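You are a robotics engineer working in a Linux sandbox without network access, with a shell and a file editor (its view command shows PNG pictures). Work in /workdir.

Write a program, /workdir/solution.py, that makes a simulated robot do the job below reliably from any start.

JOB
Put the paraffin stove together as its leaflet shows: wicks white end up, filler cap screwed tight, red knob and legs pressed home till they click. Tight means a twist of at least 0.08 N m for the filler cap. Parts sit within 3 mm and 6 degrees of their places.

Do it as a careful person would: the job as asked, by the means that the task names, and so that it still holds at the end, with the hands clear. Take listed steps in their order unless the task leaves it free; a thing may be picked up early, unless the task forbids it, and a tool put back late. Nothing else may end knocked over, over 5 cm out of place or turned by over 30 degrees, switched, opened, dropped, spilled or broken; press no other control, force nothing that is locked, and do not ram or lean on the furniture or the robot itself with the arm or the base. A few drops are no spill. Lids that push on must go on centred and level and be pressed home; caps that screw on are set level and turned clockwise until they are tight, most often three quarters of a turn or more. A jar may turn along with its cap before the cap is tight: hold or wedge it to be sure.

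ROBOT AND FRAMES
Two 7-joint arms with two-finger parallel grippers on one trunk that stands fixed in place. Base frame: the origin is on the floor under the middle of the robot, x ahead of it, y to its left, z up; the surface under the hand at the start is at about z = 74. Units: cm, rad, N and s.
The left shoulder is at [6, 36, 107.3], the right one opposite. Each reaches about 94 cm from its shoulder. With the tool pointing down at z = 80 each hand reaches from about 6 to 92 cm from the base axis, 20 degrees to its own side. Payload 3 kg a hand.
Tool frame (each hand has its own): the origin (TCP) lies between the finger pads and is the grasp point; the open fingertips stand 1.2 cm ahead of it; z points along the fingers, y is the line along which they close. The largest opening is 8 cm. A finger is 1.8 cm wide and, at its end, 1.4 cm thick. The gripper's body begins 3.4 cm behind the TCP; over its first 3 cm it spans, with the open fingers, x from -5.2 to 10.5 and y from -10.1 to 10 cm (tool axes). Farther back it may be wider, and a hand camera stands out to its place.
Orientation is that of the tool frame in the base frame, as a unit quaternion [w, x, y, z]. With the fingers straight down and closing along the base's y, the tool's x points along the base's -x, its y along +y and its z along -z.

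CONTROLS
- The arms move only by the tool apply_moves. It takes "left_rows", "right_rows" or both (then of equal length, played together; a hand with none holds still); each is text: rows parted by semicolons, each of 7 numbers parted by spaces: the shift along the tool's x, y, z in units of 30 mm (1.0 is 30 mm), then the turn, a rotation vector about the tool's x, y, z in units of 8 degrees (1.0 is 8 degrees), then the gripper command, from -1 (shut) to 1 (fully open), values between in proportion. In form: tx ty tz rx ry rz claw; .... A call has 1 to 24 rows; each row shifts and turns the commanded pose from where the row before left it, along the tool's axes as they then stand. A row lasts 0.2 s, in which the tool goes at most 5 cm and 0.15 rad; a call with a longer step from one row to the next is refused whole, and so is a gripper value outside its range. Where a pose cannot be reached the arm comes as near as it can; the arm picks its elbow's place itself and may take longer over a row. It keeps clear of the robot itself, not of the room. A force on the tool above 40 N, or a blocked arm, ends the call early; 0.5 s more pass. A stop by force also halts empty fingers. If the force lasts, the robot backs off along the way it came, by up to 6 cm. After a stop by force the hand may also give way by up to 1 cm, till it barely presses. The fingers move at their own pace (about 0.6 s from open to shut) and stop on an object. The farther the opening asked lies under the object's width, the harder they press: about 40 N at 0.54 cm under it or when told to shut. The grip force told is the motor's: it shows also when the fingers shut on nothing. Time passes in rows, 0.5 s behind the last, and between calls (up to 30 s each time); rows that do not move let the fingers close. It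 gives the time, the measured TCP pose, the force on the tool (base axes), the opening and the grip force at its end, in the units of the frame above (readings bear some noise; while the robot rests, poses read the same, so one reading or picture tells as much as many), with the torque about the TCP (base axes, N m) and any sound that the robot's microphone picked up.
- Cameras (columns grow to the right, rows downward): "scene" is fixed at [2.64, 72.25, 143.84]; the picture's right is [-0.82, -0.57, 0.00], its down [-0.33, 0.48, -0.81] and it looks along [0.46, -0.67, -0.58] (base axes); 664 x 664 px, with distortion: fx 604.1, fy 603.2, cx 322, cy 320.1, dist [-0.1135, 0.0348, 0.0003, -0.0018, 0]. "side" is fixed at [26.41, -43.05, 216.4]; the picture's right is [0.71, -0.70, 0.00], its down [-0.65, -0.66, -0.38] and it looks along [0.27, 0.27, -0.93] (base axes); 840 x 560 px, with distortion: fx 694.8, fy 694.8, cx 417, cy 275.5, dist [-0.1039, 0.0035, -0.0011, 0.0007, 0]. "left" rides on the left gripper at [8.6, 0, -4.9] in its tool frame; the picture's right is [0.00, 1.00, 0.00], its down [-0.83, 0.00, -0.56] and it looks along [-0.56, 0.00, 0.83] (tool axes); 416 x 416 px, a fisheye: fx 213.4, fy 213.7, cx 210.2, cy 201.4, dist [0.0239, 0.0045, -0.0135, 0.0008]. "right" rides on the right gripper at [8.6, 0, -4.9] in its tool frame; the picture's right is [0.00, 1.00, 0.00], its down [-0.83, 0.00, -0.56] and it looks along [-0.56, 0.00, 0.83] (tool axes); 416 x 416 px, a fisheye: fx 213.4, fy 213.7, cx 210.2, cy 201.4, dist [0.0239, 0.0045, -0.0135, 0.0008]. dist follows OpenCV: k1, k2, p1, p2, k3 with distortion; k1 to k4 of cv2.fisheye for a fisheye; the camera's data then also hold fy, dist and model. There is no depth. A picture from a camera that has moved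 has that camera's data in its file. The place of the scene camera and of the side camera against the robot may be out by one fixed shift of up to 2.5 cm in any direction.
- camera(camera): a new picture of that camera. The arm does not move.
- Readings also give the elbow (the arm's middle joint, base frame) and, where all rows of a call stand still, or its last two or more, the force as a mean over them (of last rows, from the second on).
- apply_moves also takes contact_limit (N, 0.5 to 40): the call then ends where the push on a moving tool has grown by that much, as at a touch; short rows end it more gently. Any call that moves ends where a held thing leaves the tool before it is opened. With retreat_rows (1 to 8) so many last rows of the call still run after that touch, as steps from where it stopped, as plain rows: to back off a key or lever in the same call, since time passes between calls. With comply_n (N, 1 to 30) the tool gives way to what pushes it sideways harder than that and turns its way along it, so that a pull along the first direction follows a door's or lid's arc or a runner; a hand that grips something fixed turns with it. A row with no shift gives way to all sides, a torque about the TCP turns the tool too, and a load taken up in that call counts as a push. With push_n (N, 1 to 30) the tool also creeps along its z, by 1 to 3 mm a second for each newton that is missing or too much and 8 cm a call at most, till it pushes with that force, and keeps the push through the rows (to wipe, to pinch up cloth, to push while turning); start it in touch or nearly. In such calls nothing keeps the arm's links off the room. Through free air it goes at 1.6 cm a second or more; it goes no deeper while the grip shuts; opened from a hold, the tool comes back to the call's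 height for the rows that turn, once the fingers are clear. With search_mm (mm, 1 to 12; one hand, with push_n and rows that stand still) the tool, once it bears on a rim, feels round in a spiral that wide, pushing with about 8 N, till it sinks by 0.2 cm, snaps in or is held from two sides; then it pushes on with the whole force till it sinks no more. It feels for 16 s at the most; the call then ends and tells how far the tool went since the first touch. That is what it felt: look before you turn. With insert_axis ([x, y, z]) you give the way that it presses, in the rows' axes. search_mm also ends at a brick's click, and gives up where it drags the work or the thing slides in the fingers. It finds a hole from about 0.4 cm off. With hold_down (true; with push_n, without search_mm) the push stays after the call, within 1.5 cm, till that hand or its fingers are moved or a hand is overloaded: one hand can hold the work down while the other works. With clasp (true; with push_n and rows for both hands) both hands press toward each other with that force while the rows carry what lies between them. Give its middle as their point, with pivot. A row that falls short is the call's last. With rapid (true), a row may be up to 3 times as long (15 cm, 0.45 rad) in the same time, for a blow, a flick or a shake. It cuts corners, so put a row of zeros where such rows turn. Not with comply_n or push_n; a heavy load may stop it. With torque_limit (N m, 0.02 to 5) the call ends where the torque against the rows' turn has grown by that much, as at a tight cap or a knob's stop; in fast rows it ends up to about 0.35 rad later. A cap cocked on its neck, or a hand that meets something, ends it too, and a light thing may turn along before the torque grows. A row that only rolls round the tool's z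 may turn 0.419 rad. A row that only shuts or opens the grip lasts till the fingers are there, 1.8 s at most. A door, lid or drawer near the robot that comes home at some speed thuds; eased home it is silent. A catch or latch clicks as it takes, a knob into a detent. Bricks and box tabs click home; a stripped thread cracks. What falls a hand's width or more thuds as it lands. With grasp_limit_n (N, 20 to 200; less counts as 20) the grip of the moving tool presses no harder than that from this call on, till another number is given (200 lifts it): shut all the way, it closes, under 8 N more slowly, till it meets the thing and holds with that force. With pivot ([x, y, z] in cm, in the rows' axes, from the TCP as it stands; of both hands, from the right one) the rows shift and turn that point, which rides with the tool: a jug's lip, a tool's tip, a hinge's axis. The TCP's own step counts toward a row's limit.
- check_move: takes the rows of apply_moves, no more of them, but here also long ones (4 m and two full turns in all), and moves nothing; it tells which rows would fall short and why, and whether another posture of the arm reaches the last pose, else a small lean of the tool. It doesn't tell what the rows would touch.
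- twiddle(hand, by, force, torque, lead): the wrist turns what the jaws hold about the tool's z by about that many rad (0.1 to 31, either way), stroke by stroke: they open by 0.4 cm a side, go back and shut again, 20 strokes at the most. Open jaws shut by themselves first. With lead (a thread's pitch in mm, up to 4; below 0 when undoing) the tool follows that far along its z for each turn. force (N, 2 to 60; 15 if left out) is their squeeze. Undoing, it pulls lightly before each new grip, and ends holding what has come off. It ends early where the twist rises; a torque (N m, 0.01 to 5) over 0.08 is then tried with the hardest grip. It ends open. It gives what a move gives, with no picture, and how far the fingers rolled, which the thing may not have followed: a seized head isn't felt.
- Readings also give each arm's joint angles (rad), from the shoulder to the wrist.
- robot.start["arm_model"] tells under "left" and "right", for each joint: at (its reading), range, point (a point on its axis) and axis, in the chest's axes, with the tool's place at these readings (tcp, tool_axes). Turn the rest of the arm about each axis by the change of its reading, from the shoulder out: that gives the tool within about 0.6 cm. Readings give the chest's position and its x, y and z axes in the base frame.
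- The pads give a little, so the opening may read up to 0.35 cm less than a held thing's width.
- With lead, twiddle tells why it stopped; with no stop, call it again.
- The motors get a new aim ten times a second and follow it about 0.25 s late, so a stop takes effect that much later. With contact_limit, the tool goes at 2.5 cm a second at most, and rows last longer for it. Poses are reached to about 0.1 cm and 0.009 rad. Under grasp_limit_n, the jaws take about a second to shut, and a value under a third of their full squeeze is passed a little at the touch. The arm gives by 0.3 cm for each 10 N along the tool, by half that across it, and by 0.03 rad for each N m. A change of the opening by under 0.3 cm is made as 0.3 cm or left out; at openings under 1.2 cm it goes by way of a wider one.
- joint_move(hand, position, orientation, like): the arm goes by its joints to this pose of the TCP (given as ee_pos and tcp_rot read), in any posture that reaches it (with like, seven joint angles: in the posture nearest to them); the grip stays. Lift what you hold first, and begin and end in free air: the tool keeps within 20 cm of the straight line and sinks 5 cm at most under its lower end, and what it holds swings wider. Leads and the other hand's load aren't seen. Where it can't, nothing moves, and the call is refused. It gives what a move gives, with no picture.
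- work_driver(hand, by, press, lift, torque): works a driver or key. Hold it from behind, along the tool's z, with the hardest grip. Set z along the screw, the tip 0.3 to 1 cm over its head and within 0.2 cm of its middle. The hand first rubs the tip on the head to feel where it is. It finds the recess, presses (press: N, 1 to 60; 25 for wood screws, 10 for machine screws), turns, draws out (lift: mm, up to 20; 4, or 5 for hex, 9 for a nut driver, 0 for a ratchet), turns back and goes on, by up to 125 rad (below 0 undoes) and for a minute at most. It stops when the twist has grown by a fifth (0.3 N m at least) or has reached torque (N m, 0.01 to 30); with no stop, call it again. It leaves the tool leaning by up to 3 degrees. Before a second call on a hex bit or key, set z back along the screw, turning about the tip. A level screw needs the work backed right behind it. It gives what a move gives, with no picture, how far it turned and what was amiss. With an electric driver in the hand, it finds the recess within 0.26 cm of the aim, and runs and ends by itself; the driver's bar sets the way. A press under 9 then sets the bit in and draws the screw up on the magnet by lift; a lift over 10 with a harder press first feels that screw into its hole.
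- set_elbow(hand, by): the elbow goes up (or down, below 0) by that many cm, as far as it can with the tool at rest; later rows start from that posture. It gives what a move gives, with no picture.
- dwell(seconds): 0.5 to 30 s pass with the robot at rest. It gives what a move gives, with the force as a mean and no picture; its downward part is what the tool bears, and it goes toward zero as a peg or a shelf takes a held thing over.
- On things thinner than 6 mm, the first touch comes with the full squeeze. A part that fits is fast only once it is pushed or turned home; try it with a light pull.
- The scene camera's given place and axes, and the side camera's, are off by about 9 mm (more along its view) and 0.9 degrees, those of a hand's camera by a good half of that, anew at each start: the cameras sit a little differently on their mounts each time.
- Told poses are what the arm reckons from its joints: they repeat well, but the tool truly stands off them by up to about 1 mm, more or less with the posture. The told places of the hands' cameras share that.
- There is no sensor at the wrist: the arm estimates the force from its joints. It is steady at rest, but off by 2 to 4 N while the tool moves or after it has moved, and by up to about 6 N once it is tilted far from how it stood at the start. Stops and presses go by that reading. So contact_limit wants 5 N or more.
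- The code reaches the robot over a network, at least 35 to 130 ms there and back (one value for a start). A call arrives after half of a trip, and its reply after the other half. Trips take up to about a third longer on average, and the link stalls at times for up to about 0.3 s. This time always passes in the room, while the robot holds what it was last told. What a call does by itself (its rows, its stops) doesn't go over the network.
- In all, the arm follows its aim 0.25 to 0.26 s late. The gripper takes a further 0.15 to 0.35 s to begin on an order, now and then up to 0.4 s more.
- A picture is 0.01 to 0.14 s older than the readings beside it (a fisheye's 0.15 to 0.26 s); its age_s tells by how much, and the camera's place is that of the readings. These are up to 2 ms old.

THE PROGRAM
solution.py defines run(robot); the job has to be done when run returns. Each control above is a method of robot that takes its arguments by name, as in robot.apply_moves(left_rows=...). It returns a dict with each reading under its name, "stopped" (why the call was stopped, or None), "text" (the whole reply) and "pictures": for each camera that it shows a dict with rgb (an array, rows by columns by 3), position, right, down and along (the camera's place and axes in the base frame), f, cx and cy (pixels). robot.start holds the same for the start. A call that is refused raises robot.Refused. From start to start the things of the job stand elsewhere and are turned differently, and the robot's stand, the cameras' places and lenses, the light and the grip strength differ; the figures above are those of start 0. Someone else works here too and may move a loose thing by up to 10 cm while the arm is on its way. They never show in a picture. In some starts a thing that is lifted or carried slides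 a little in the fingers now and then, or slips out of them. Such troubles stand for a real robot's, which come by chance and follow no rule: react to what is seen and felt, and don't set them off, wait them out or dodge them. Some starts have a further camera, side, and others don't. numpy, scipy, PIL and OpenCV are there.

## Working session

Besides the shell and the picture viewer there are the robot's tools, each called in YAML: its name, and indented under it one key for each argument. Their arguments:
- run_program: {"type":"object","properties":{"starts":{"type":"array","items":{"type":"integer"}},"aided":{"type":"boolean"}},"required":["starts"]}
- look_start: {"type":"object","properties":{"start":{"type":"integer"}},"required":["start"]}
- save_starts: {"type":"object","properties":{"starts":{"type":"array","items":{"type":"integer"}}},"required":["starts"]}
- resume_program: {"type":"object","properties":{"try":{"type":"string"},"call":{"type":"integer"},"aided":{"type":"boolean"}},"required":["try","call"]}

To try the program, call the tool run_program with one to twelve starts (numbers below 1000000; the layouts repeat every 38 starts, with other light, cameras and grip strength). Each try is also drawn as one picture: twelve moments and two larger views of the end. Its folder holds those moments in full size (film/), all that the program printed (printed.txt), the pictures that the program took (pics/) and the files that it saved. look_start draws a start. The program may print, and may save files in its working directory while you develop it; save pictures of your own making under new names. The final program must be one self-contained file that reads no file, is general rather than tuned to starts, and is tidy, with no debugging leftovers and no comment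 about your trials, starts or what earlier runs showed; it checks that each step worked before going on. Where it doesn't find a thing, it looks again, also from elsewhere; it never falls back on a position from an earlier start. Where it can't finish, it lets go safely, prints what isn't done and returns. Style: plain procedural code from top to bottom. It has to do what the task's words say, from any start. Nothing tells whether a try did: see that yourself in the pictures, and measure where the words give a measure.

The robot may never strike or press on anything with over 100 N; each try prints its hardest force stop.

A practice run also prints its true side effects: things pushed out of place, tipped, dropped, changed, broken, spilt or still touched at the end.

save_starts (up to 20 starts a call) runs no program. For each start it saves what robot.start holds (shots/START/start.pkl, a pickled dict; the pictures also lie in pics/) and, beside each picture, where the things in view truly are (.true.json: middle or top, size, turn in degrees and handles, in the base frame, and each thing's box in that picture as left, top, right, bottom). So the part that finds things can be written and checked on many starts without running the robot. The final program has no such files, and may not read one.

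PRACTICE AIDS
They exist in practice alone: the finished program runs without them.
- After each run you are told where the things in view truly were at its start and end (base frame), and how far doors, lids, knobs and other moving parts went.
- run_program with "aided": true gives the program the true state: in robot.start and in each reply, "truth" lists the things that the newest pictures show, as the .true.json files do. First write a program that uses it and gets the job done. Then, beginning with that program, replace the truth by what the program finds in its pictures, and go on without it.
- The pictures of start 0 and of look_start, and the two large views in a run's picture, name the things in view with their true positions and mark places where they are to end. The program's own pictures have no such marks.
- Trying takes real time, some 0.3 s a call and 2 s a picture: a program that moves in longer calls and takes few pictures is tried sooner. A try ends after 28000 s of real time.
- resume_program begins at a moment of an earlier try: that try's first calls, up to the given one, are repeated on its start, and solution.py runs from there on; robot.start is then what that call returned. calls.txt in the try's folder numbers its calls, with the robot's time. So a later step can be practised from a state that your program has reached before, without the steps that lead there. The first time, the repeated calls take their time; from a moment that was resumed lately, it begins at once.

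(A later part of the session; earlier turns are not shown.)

```bash
cd /workdir && cat build.sh && wc -l src/*.py && cat src/a_head.py src/b_motion.py
```

```text
#!/bin/bash
# build.sh [extra files in src]  -> solution.py
cd /workdir; cat src/[a-z]_*.py > solution.py; for f in "$@"; do cat src/$f.py >> solution.py; done; python3 -m py_compile solution.py
  117 src/a_head.py
  109 src/b_motion.py
   39 src/base0.py
  289 src/c_camera.py
   88 src/d_tank.py
   52 src/dbg.py
   25 src/e1.py
   29 src/e2.py
   30 src/e3.py
   17 src/e4.py
   25 src/e5.py
   39 src/e6.py
   19 src/e7.py
   13 src/e8.py
   24 src/e9.py
  110 src/e_parts.py
   95 src/f_find.py
 1120 total
"""Puts the wick stove together in the order of its leaflet. Lengths are in cm, angles in rad."""
import math

import cv2
import numpy as np
from scipy.ndimage import map_coordinates
from scipy.spatial.transform import Rotation

UP = np.array([0.0, 0.0, 1.0])
DOWN = np.diag([-1.0, 1.0, -1.0])
SIDE = {'left': 1.0, 'right': -1.0}
OTHER = {'left': 'right', 'right': 'left'}
TABLE, BOARD = 74.0, 75.2
BOARD_HALF = (16.45, 42.9)
CELL = 0.3
THIRD = 2 * math.pi / 3
WOOD = np.array([0.40, 0.35, 0.25])

# Places on the tank: radius, bearing in degrees and height above its foot.
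MIDDLE = (0.0, 0.0, 0.0)
NECK = (10.2, -40.0, 6.4)
SPINDLE = (10.2, -140.0, 6.8)
TUBES = [(3.9, 22.5 + 45.0 * k, 7.8) for k in range(8)]
SOCKETS = [(9.2, 30.0 + 120.0 * k, 7.2) for k in range(3)]

# Weights of red, green and blue. Wood comes to about zero in 'red' and 'brass'; grey and white are below zero in 'brass'.
TINTS = {'light': np.array([1.0, 1.0, 1.0]), 'green': np.array([-3.0, 3.0, 0.0]), 'red': np.array([3.0, -6.0, 3.0]),
         'brass': np.array([0.0, 3.0, -4.2]), 'blue': np.array([0.0, 0.0, 3.0])}

state = {}


class Trouble(Exception):
    """A step went wrong and has to be begun again."""


# ---------------------------------------------------------------- geometry

def vec(*values):
    return np.array(values, float)


def norm(v):
    return float(np.linalg.norm(v))


def unit(v):
    return np.asarray(v, float) / (norm(v) + 1e-12)


def turn(w):
    return Rotation.from_rotvec(w).as_matrix()


def turn_of(R):
    return Rotation.from_matrix(R).as_rotvec()


def swing(a, b):
    """The shortest rotation that takes direction a to direction b."""
    axis = np.cross(a, b)
    if norm(axis) < 1e-9:
        axis = np.cross(a, [0.6, 0.8, 0.0])
    return turn(unit(axis) * angle(a, b))


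def angle(a, b):
    return math.acos(np.clip(unit(a) @ unit(b), -1.0, 1.0))


def wrap(a):
    return (a + math.pi) % (2 * math.pi) - math.pi


def flat(a):
    return vec(math.cos(a), math.sin(a), 0.0)


def bearing(v):
    return math.atan2(v[1], v[0])


def at_height(p, z):
    return vec(p[0], p[1], z)


def upright(yaw):
    """Fingers straight down, the camera looking along the given bearing."""
    return turn(UP * yaw) @ DOWN


def compose(outer, inner):
    return outer[0] + outer[1] @ inner[0], outer[1] @ inner[1]


def inverse(pose):
    return -pose[1].T @ pose[0], pose[1].T


def raised(pose, by):
    return pose[0] + UP * by, pose[1]


def pointing(axis):
    """A frame with z along the axis and y level."""
    return turn(UP * bearing(axis)) @ turn([0.0, angle(UP, axis), 0.0])


def polar(place):
    return place[0] * flat(math.radians(place[1])) + UP * place[2]


def on_tank(place):
    p, R = state['tank']
    return p + R @ polar(place)


# ---------------------------------------------------------------- moving
# A pose is a pair of a position and a rotation matrix.

def call(name, **arguments):
    state['reading'] = getattr(state['robot'], name)(**arguments)
    state['heard'] += ' ' + str(state['reading'].get('heard') or '')
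    return state['reading']


def read(hand, name):
    return np.array(state['reading'][hand + '_' + name], float)


def tool(hand):
    w, x, y, z = read(hand, 'tcp_rot')
    return read(hand, 'ee_pos'), Rotation.from_quat([x, y, z, w]).as_matrix()


def shoulder(hand):
    return vec(6.0, 36.0 * SIDE[hand], 107.3)


def easy_yaw(hand, p):
    """The yaw in the middle of the wrist's range."""
    return bearing(p - shoulder(hand)) - 0.8 * SIDE[hand]


def wrist(hand, pose):
    p, R = pose
    behind_hand = p - 20.7 * R[:, 2]
    way = shoulder(hand) - behind_hand
    return behind_hand + 8.8 * unit(way - (way @ R[:, 2]) * R[:, 2])


def stretch(hand, pose):
    return norm(wrist(hand, pose) - shoulder(hand))


def yaw_and_lean(hand, pose):
    """Splits an orientation into a yaw within the wrist's range and a lean from the vertical."""
    p, R = pose
    lean = swing(-UP, R[:, 2])
    return easy_yaw(hand, p) + wrap(bearing(-(lean.T @ R)[:, 0]) - easy_yaw(hand, p)), turn_of(lean)


def between(hand, start, end, step, sweep=0.145):
    """The poses of a straight move, in steps no longer than step and sweep."""
    (yaw0, lean0), (yaw1, lean1) = yaw_and_lean(hand, start), yaw_and_lean(hand, end)
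    if abs(wrap(yaw1 - yaw0)) < 0.3:
        yaw1 = yaw0 + wrap(yaw1 - yaw0)
    count = max(1, math.ceil(max(norm(end[0] - start[0]) / step, (abs(yaw1 - yaw0) + norm(lean1 - lean0)) / sweep)))
    return [(start[0] + (end[0] - start[0]) * t, turn(lean0 + (lean1 - lean0) * t) @ upright(yaw0 + (yaw1 - yaw0) * t))
            for t in np.arange(1, count + 1) / count]


def rows_through(hand, poses, step, sweep=0.145):
    path = [tool(hand)]
    for pose in poses:
        path += between(hand, path[-1], pose, step, sweep)
    return [np.r_[R0.T @ (p1 - p0) / 3.0, turn_of(R0.T @ R1) / math.radians(8)]
            for (p0, R0), (p1, R1) in zip(path, path[1:])]


def as_text(hand, rows):
    claw = state['jaws'][hand] / 4.0 - 1.0
    return '; '.join(' '.join('%.5f' % v for v in [*row, claw]) for row in rows)


def play(hand, rows, **options):
    for k in range(0, len(rows), 24):
        reply = call('apply_moves', **{hand + '_rows': as_text(hand, rows[k:k + 24])}, **options)
        if reply['stopped'] or 'out of reach' in reply['text']:
            break
    return reply


def still(count):
    return [np.zeros(6)] * count


def in_reach(hand, poses):
    rows = rows_through(hand, poses, 200.0, 1.1)
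    try:
        return 'every row is in reach' in state['robot'].check_move(**{hand + '_rows': as_text(hand, rows)})['text']
    except state['robot'].Refused:
        return False


def touch(hand, pose, step, limit):
    """Moves until the push on the tool has grown by the limit; tells whether it has."""
    return bool(play(hand, rows_through(hand, [pose], step) + still(1), contact_limit=limit)['stopped'])


def move(hand, *poses, step=4.0, **options):
    """Goes through the poses in straight lines."""
    stopped = play(hand, rows_through(hand, poses, step) + still(2), **options)['stopped']
    if stopped:
        raise Trouble(stopped)
    p, R = tool(hand)
    if norm(p - poses[-1][0]) > 0.7 or norm(turn_of(R.T @ poses[-1][1])) > 0.06:
        raise Trouble('the %s hand did not get to its place' % hand)


def jaws(hand, width):
    state['jaws'][hand] = float(np.clip(width, 0.0, 8.0))
    play(hand, still(4))
    return float(read(hand, 'opening'))
```

```bash
cd /workdir && cat src/c_camera.py src/d_tank.py
```

```text
# ---------------------------------------------------------------- seeing

def make_shot(hand, picture):
    rgb = cv2.GaussianBlur(np.asarray(picture['rgb'], np.float32), (0, 0), 0.6) * state['balance'][hand]
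    shot = {'hand': hand, 'rgb': rgb, 'tool': tool(hand), 'gap': float(read(hand, 'opening')),
            'eye': np.array(picture['position'], float),
            'axes': np.array([picture['right'], picture['down'], picture['along']], float).T,
            'focus': vec(picture['f'], picture['fy']), 'centre': vec(picture['cx'], picture['cy']),
            'lens': np.array(picture['dist'], float), 'layers': {}}
    shot['clear'] = clear_view(shot)
    return shot


def look(hand):
    return make_shot(hand, state['robot'].camera(camera=hand)['pictures'][hand])


def tint(shot, name):
    """How much of a colour each pixel has, whatever its brightness."""
    return (shot['rgb'] @ TINTS[name] / (shot['rgb'].sum(2) + 30.0)).astype(np.float32)


def camera(shot):
    """The camera's true place and axes: the told ones, corrected by how it sits on its mount."""
    mount = state['mount'][shot['hand']]
    return shot['eye'] + shot['axes'] @ mount[:3], shot['axes'] @ turn(mount[3:])


def lens_gain(shot, theta):
    k, t = shot['lens'], theta * theta
    return 1 + t * (k[0] + t * (k[1] + t * (k[2] + t * k[3])))


def project(shot, points):
    eye, axes = camera(shot)
    q = (np.asarray(points) - eye) @ axes
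    radius = np.hypot(q[..., 0], q[..., 1]) + 1e-9
    theta = np.minimum(np.arctan2(radius, q[..., 2]), 1.45)
    return q[..., :2] * (theta * lens_gain(shot, theta) / radius)[..., None] * shot['focus'] + shot['centre']


def sight(shot, pixels):
    """The directions in which the pixels look."""
    q = (np.asarray(pixels, float) - shot['centre']) / shot['focus']
    radius = np.linalg.norm(q, axis=-1) + 1e-9
    theta = radius
    for _ in range(6):
        theta = radius / lens_gain(shot, np.minimum(theta, 1.45))
    rays = np.concatenate([q * (np.sin(theta) / radius)[..., None], np.cos(theta)[..., None]], -1)
    return rays @ camera(shot)[1].T


def on_level(shot, pixels, z):
    eye, rays = camera(shot)[0], sight(shot, pixels)
    return eye + rays * ((z - eye[2]) / np.minimum(rays[..., 2], -0.05))[..., None]


def corners(xs, ys, zs):
    return np.array([[x, y, z] for x in xs for y in ys for z in zs], float)


def clear_view(shot):
    """The part of a picture that neither the lens's rim nor the hand itself covers."""
    height, width = shot['rgb'].shape[:2]
    mask = np.zeros((height, width), np.uint8)
    cv2.circle(mask, tuple(int(v) for v in shot['centre']), int(1.09 * shot['focus'][0]), 1, -1)
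    mask[:3], mask[:, :3], mask[:, -3:] = 0, 0, 0
    p, R = shot['tool']
    half = shot['gap'] / 2
    edge = project(shot, p + np.array([[3.0, y, -3.3] for y in np.linspace(-12, 12, 13)]) @ R.T)
    cv2.fillPoly(mask, [np.vstack([edge, [[width * 2, height], [-width, height]]]).astype(np.int32)], 0)
    for side in (-1, 1):
        tip = corners((-1, 1), (side * (half - 0.05), side * (half + 1.55)), (1.3, -1.0))
        root = corners((-1.1, 1.1), (side * (half + 0.4), side * (half + 3.0)), (-2.0, -3.6))
        for piece in (tip, np.vstack([tip[1::2], root])):
            cv2.fillConvexPoly(mask, cv2.convexHull(project(shot, p + piece @ R.T).astype(np.int32)), 0)
    return mask.astype(np.float32)


def sample(image, pixels):
    if image.ndim == 3:
        return np.stack([sample(image[..., k], pixels) for k in range(3)], -1)
    return map_coordinates(image, [pixels[..., 1], pixels[..., 0]], order=1, mode='constant')


def ramp(values, low, high):
    return np.clip((values - low) / (high - low), 0.0, 1.0).astype(np.float32)


def layer(shot, name):
    """How well each pixel matches a kind of surface, from 0 to 1."""
    if name not in shot['layers']:
        red, green, brass = (tint(shot, colour) for colour in ('red', 'green', 'brass'))
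        light = np.log(shot['rgb'].sum(2) + 20.0)
        if name == 'dark':
            hollow = cv2.morphologyEx(light, cv2.MORPH_BLACKHAT, np.ones((25, 25), np.uint8))
            match = ramp(hollow, 0.25, 0.7) * ramp(green, 0.15, 0.05) * ramp(brass, 0.15, 0.0)
        elif name == 'rim':
            blue = np.log(shot['rgb'][..., 2] + 15.0)
            match = ramp(cv2.morphologyEx(blue, cv2.MORPH_TOPHAT, np.ones((7, 7), np.uint8)), 0.08, 0.3)
        else:
            match = {'red': ramp(red, 0.45, 0.9), 'green': ramp(green, 0.0, 0.2), 'pale': ramp(brass, -0.1, -0.25),
                     'brass': ramp(brass, 0.22, 0.45) * ramp(green, 0.12, 0.02) * ramp(red, 0.1, -0.1),
                     'wood': ramp(brass, -0.2, -0.1) * ramp(green, 0.02, -0.05),
                     'light': ramp(light, 5.0, 6.7)}[name]
        shot['layers'][name] = match
    return shot['layers'][name]


# ---------------------------------------------------------------- searching the table
# A mark is (kind of surface, height above the board, weight, shape); a shape is a ring's radii or a box's bounds.

def grid(middle, reach):
    """Ground points round a middle, as rows along x and columns along y."""
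    xs, ys = (middle[k] + np.arange(-reach[k], reach[k] + CELL / 2, CELL) for k in (0, 1))
    return np.stack([*np.meshgrid(xs, ys, indexing='ij'), np.zeros((len(xs), len(ys)))], -1)


def from_above(shots, name, points):
    """A kind of surface laid over points of one height and summed over the shots, and the sum of their weights."""
    total, weight = 0.0, 0.0
    for shot in shots:
        pixels = project(shot, points).astype(np.float32)
        ways = camera(shot)[0] - points
        seen = cv2.remap(shot['clear'], pixels, None, cv2.INTER_LINEAR)
        seen = seen * (np.maximum(ways[..., 2], 0.0) / np.linalg.norm(ways, axis=-1)) ** 2
        total, weight = total + seen * cv2.remap(layer(shot, name), pixels, None, cv2.INTER_LINEAR), weight + seen
    return total / (weight + 1e-3), np.minimum(weight / 0.3, 1.0)


def kernel(shape, heading):
    cells = math.ceil((shape[1] if len(shape) == 2 else math.hypot(*np.abs(shape).reshape(2, 2).max(1))) / CELL)
    x, y = np.meshgrid(*[np.arange(-cells, cells + 1) * CELL] * 2, indexing='ij')
    u, v = x * math.cos(heading) + y * math.sin(heading), y * math.cos(heading) - x * math.sin(heading)
    if len(shape) == 2:
        inside = (np.hypot(u, v) >= shape[0]) & (np.hypot(u, v) <= shape[1])
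    else:
        inside = (u >= shape[0]) & (u <= shape[1]) & (v >= shape[2]) & (v <= shape[3])
    return inside.astype(np.float32) / inside.sum()


def hunt(shots, marks, points, headings=(0.0,), allowed=True, count=1, apart=2.5):
    """The places where the marks show best, as (score, point, heading)."""
    plans = {(name, z): from_above(shots, name, points + UP * (BOARD + z)) for name, z in {m[:2] for m in marks}}
    scores = np.zeros((len(headings), *points.shape[:2]))
    for k, heading in enumerate(headings):
        for name, z, weight, shape in marks:
            match, seen = plans[name, z]
            total, share = (cv2.filter2D(np.float32(image), -1, kernel(shape, heading), borderType=cv2.BORDER_CONSTANT)
                            for image in (match * seen, seen))
            scores[k] += weight * total / np.maximum(share, 0.6)
    best = np.where(allowed, scores.max(0), -9.0)
    found = []
    for _ in range(count):
        i, j = np.unravel_index(np.argmax(best), best.shape)
        found.append((float(best[i, j]), points[i, j], headings[scores[:, i, j].argmax()]))
        best[np.linalg.norm(points - points[i, j], axis=-1) < apart] = -9.0
    return found


# ---------------------------------------------------------------- fitting outlines to pictures
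# An outline is a list of curves in a part's own frame: (tint, kind, points, tangents, outward normals).
# The kind is +1 where the tint is higher inside, -1 where it is lower and 'line' for a thin bright line.
# The tint 'any' takes every change of colour for an edge.

def circle(middle, radius, count):
    a = (np.arange(count) + 0.5) * 2 * math.pi / count
    normals = np.stack([np.cos(a), np.sin(a), 0 * a], 1)
    return middle + radius * normals, np.cross(UP, normals), normals


def stroke(start, end, normal, count):
    return np.linspace(start, end, count), np.tile(unit(end - start), (count, 1)), np.tile(normal, (count, 1))


def joined(curves):
    return tuple(np.concatenate(column) for column in zip(*curves))


def only(curve, keep):
    return tuple(array[keep] for array in curve)


def facing(eye, curve):
    return ((eye - curve[0]) * curve[2]).sum(1) > 0


def cylinder(eye, radius, low, high, count, ends=(True, True), sides=8):
    """The silhouette of a cylinder round the z axis."""
    pieces = []
    for z, sign, wanted in ((low, -1, ends[0]), (high, 1, ends[1])):
        points, tangents, normals = rim = circle(UP * z, radius, count)
        keep = (facing(eye, rim) != ((eye[2] - z) * sign > 0)) & wanted
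        pieces.append((points[keep], tangents[keep], normals[keep] + sign * UP))
    distance = math.hypot(eye[0], eye[1])
    for side in (-1, 1) if distance > 1.1 * radius else ():
        normal = flat(bearing(eye) + side * math.acos(radius / distance))
        inset = (high - low) / sides / 2
        pieces.append(stroke(radius * normal + UP * (low + inset), radius * normal + UP * (high - inset), normal, sides))
    return joined(pieces)


def behind(eye, points, foot, axis, radius, length):
    """Which points a cylinder hides from the eye."""
    start = eye - foot
    ways = points - eye
    h0, dh = start @ axis, ways @ axis + 1e-9
    a, b = start - h0 * axis, ways - np.outer(dh, axis)
    ends = np.sort(np.stack([-h0 / dh, (length - h0) / dh]), 0)
    low, high = np.maximum(ends[0], 0.0), np.minimum(ends[1], 0.985)
    t = np.clip(-(b @ a) / ((b * b).sum(1) + 1e-9), low, np.maximum(low, high))
    return (low < high) & (np.linalg.norm(a + t[:, None] * b, axis=1) < radius)


def edges(shot, outline, pose, reach, screens):
    """Looks across the outline for edges: the points, the pixels they move per cm, the gaps and their weights."""
    p, R = pose
    eye = camera(shot)[0]
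    steps = np.arange(-reach - 2, reach + 2.01, 0.5)
    found = [(np.zeros((0, 3)), np.zeros((0, 3)), np.zeros(0), np.zeros(0))]
    for name, kind, points, tangents, normals in outline((eye - p) @ R):
        points = p + points @ R.T
        pixels = project(shot, points)
        keep = sample(shot['clear'], pixels) > 0.99
        for screen in screens:
            keep &= ~behind(eye, points, *screen)
        if not keep.any():
            continue
        points, pixels, tangents, normals = points[keep], pixels[keep], tangents[keep] @ R.T, normals[keep] @ R.T
        rates = (project(shot, points[:, None] + 0.01 * np.eye(3)) - pixels[:, None]) / 0.01
        along = np.einsum('ni,nij->nj', tangents, rates)
        across = np.stack([along[:, 1], -along[:, 0]], 1) / (np.linalg.norm(along, axis=1)[:, None] + 1e-9)
        across *= np.where(np.einsum('ni,nij,nj->n', normals, rates, across) < 0, -1.0, 1.0)[:, None]
        zoom = np.maximum(1.0, 15.0 / np.linalg.norm(points - eye, axis=1))[:, None]
        line = pixels[:, None] + steps[:, None] * (across * zoom)[:, None]
        colours = sample(shot['rgb'], line)
        colours = colours / (colours.sum(2).mean(1) + 60.0)[:, None, None]
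        if name == 'any':
            fall = colours[:, 2:-6] - colours[:, 6:-2]
            response = np.abs(fall.sum(2)) / 2 + 3 * np.abs(fall - fall.mean(2, keepdims=True)).sum(2)
        elif kind == 'line':
            response = (2 * colours[:, 4:-4] - colours[:, :-8] - colours[:, 8:]) @ TINTS[name]
        else:
            response = (colours[:, 2:-6] - colours[:, 6:-2]) @ TINTS[name] * kind
        response = response * (sample(shot['clear'], line[:, 4:-4]) > 0.99)
        offsets = steps[4:-4]
        best = np.clip((response * np.exp(-0.7 * (offsets / reach) ** 2)).argmax(1), 1, len(offsets) - 2)
        a, b, c = (response[np.arange(len(best)), best + k] for k in (-1, 0, 1))
        gaps = offsets[best] + 0.25 * np.clip((c - a) / np.maximum(2 * b - a - c, 1e-6), -2, 2)
        weights = ramp(b, 0.02, 0.12) * (b > np.maximum(a, c) - 0.1 * b)
        found.append((points, np.einsum('nij,nj->ni', rates, across / zoom), gaps, weights))
    return joined(found)


def fit(shots, outline, pose, slack, reaches=(8, 5, 3, 2, 2), screens=(), about=None, mount=False):
    """Moves a pose until its outline lies on the pictures' edges; returns it and the share of edges that agree.

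    slack tells how far the pose may be off, in shift and in turn, along and about the frame given as about.
    With mount the camera's seat on the hand is fitted too.
    """
    p, R = pose
    pivot, frame = about or (p, np.eye(3))
    hand = shots[0]['hand']
    slack = np.r_[slack, [0.7] * 3 + [0.012] * 3] if mount else np.array(slack, float)
    moved = np.r_[np.zeros(6), state['mount'][hand]][:len(slack)]
    for reach in reaches:
        blocks = []
        for shot in shots:
            points, rates, gaps, weights = edges(shot, outline, (p, R), reach, screens)
            eye, axes = camera(shot)
            J = np.hstack([rates @ frame, np.cross(points - pivot, rates) @ frame,
                           -rates @ axes, -np.cross(points - eye, rates) @ axes])
            blocks.append((J[:, :len(slack)], gaps, weights))
        J, gaps, weights = joined(blocks)
        if len(gaps) < 8:
            return (p, R), 0.0
        change = np.zeros(len(slack))
        for scale in (reach, reach / 2, reach / 3, reach / 4, reach / 4):
            w = weights / (1 + ((gaps - J @ change) / scale) ** 2) ** 2 / max(1.0, reach / 2)
            change = np.linalg.solve(J.T @ (J * w[:, None]) + np.diag(slack ** -2.0),
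                                     J.T @ (w * gaps) - moved / slack ** 2)
        shift, twist, moved = frame @ change[:3], turn(frame @ change[3:6]), moved + change
        p, R, pivot = pivot + twist @ (p - pivot) + shift, twist @ R, pivot + shift
        if mount:
            state['mount'][hand] = moved[6:]
    whole = sum(len(curve[2]) for shot in shots for curve in outline((camera(shot)[0] - p) @ R))
    return (p, R), float(np.sum(weights * (np.abs(gaps - J @ change) < 0.9)) / max(len(gaps), 0.3 * whole))


# ---------------------------------------------------------------- the tank, the board and the leaflet

def tank_outline(eye):
    done = state['done']
    shoulder = circle(UP * 4.95, 11.67, 80)
    curves = [('green', 1, *only(shoulder, ~facing(eye, shoulder))), ('green', -1, *circle(UP * 6.32, 7.67, 70))]
    foot = circle(UP * 0.1, 11.95, 80)
    curves.append(('green', 1, *only(foot, facing(eye, circle(UP * 0.1, 14.0, 80)))))
    for k, tube in enumerate(TUBES):
        if ('wick', k) not in done and ('inner sleeve', 0) not in done:
            curves.append(('light', 'line', *circle(polar(tube), 0.70, 12)))
    for k, socket in enumerate(SOCKETS):
        if ('leg', k) not in done:
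            curves.append(('light', 'line', *circle(polar(socket), 0.845, 20)))
    if ('filler cap', 0) not in done:
        curves.append(('light', 1, *circle(polar(NECK), 0.76, 16)))
    if ('red knob', 0) not in done:
        curves.append(('green', -1, *circle(polar(SPINDLE) - UP * 1.4, 0.85, 16)))
    return curves


def tank_middle(shots):
    """Where a green ring round a grey or covered middle shows best, and how well."""
    marks = [('green', 5.3, 1.0, (8.3, 11.2)), ('green', 5.3, -0.5, (0.0, 7.0)), ('wood', 5.3, -1.0, (0.0, 7.0))]
    score, middle, _ = hunt(shots, marks, grid((62, 0), (42, 56)))[0]
    return middle, score


def tank_yaw(shots, middle):
    """The yaw that puts the neck and the spindle on the spots that are neither green nor grey."""
    ring = circle(at_height(middle, BOARD + 5.7), 1.0, 360)[2]
    profile = np.zeros(360)
    for shot in shots:
        spots = ramp(tint(shot, 'green'), 0.05, -0.05) * np.maximum(ramp(tint(shot, 'brass'), 0.0, 0.3), layer(shot, 'red'))
        for radius in (9.8, 10.2, 10.6):
            profile += sample(spots * shot['clear'], project(shot, at_height(middle, BOARD + 5.7) + radius * ring))
    profile = sum(np.roll(profile, k) for k in range(-4, 5))
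    score = np.sqrt(np.roll(profile, -int(NECK[1]))) + np.sqrt(np.roll(profile, -int(SPINDLE[1])))
    return math.radians(np.argmax(score) + 0.5)


def white_balance(shots, middle):
    """The gains that give the board round the tank its usual colour."""
    ring = circle(middle, 15.0, 120)[0]
    colours = np.concatenate([sample(shot['rgb'] * (layer(shot, 'wood') * shot['clear'] > 0.9)[..., None],
                                     project(shot, ring)) for shot in shots])
    colours = colours[(colours[:, 0] > 60) & (colours[:, 0] < 250)]
    lightest = colours[colours[:, 1] / colours[:, 0] >= np.median(colours[:, 1] / colours[:, 0])]
    return np.float32(WOOD / np.median(lightest / lightest.sum(1, keepdims=True), 0))


def board_outline(eye):
    curves = []
    for k in range(4):
        normal, along = flat(k * math.pi / 2), flat((k + 1) * math.pi / 2)
        middle, half = normal * BOARD_HALF[k % 2], 0.95 * along * BOARD_HALF[1 - k % 2]
        curves.append(stroke(middle - half, middle + half, normal, int(norm(half))))
    edge = joined(curves)
    return [('light', 1, *only(edge, ~facing(eye, edge)))]


def find_board(shots):
    a, b = BOARD_HALF
    bands = [((a - 2, a, -b, b), (a, a + 2, -b, b)), ((-a, 2 - a, -b, b), (-a - 2, -a, -b, b)),
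             ((-a, a, b - 2, b), (-a, a, b, b + 2)), ((-a, a, -b, 2 - b), (-a, a, -b - 2, -b))]
    marks = [('light', 0.0, weight, shape) for band in bands for weight, shape in zip((1.0, -1.0), band)]
    points = grid(state['tank'][0], (32, 66))
    under_tank = (np.abs(points - state['tank'][0])[..., :2] < [10, 18]).all(-1)
    _, middle, yaw = hunt(shots, marks, points, np.radians(np.arange(-10, 11, 1.0)), under_tank)[0]
    return fit(shots, board_outline, (at_height(middle, BOARD), turn(UP * yaw)), [1, 1, 0.001, 1e-4, 1e-4, 0.02])


def find_leaflet(shots):
    """The middle of the leaflet's foot and the way it leans, or None."""
    points = grid(state['tank'][0] + vec(20, -20, 0), (30, 55))
    marks = [('pale', TABLE - BOARD, 1.0, (0, 2, -20, 20)), ('wood', TABLE - BOARD, 1.0, (-2, 0, -20, 20)),
             ('wood', TABLE - BOARD, -1.0, (0, 2, -20, 20)), ('wood', TABLE - BOARD, 0.3, (0, 2, 22, 26))]
    behind_board = ((points - state['board'][0]) @ state['board'][1])[..., 0] > BOARD_HALF[0]
    score, foot, yaw = hunt(shots, marks, points, np.radians(np.arange(-15, 16, 2.0)), behind_board)[0]
    return score, at_height(foot, TABLE), turn(UP * yaw)


def view_pose(target, yaw, ahead, above, lean=(0.0, 0.0)):
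    """A pose from which the target lies so far towards the camera's side of the fingers and so far beyond them."""
    R = upright(yaw) @ turn([*lean, 0.0])
    return target - R[:, 0] * ahead - R[:, 2] * above, R
```

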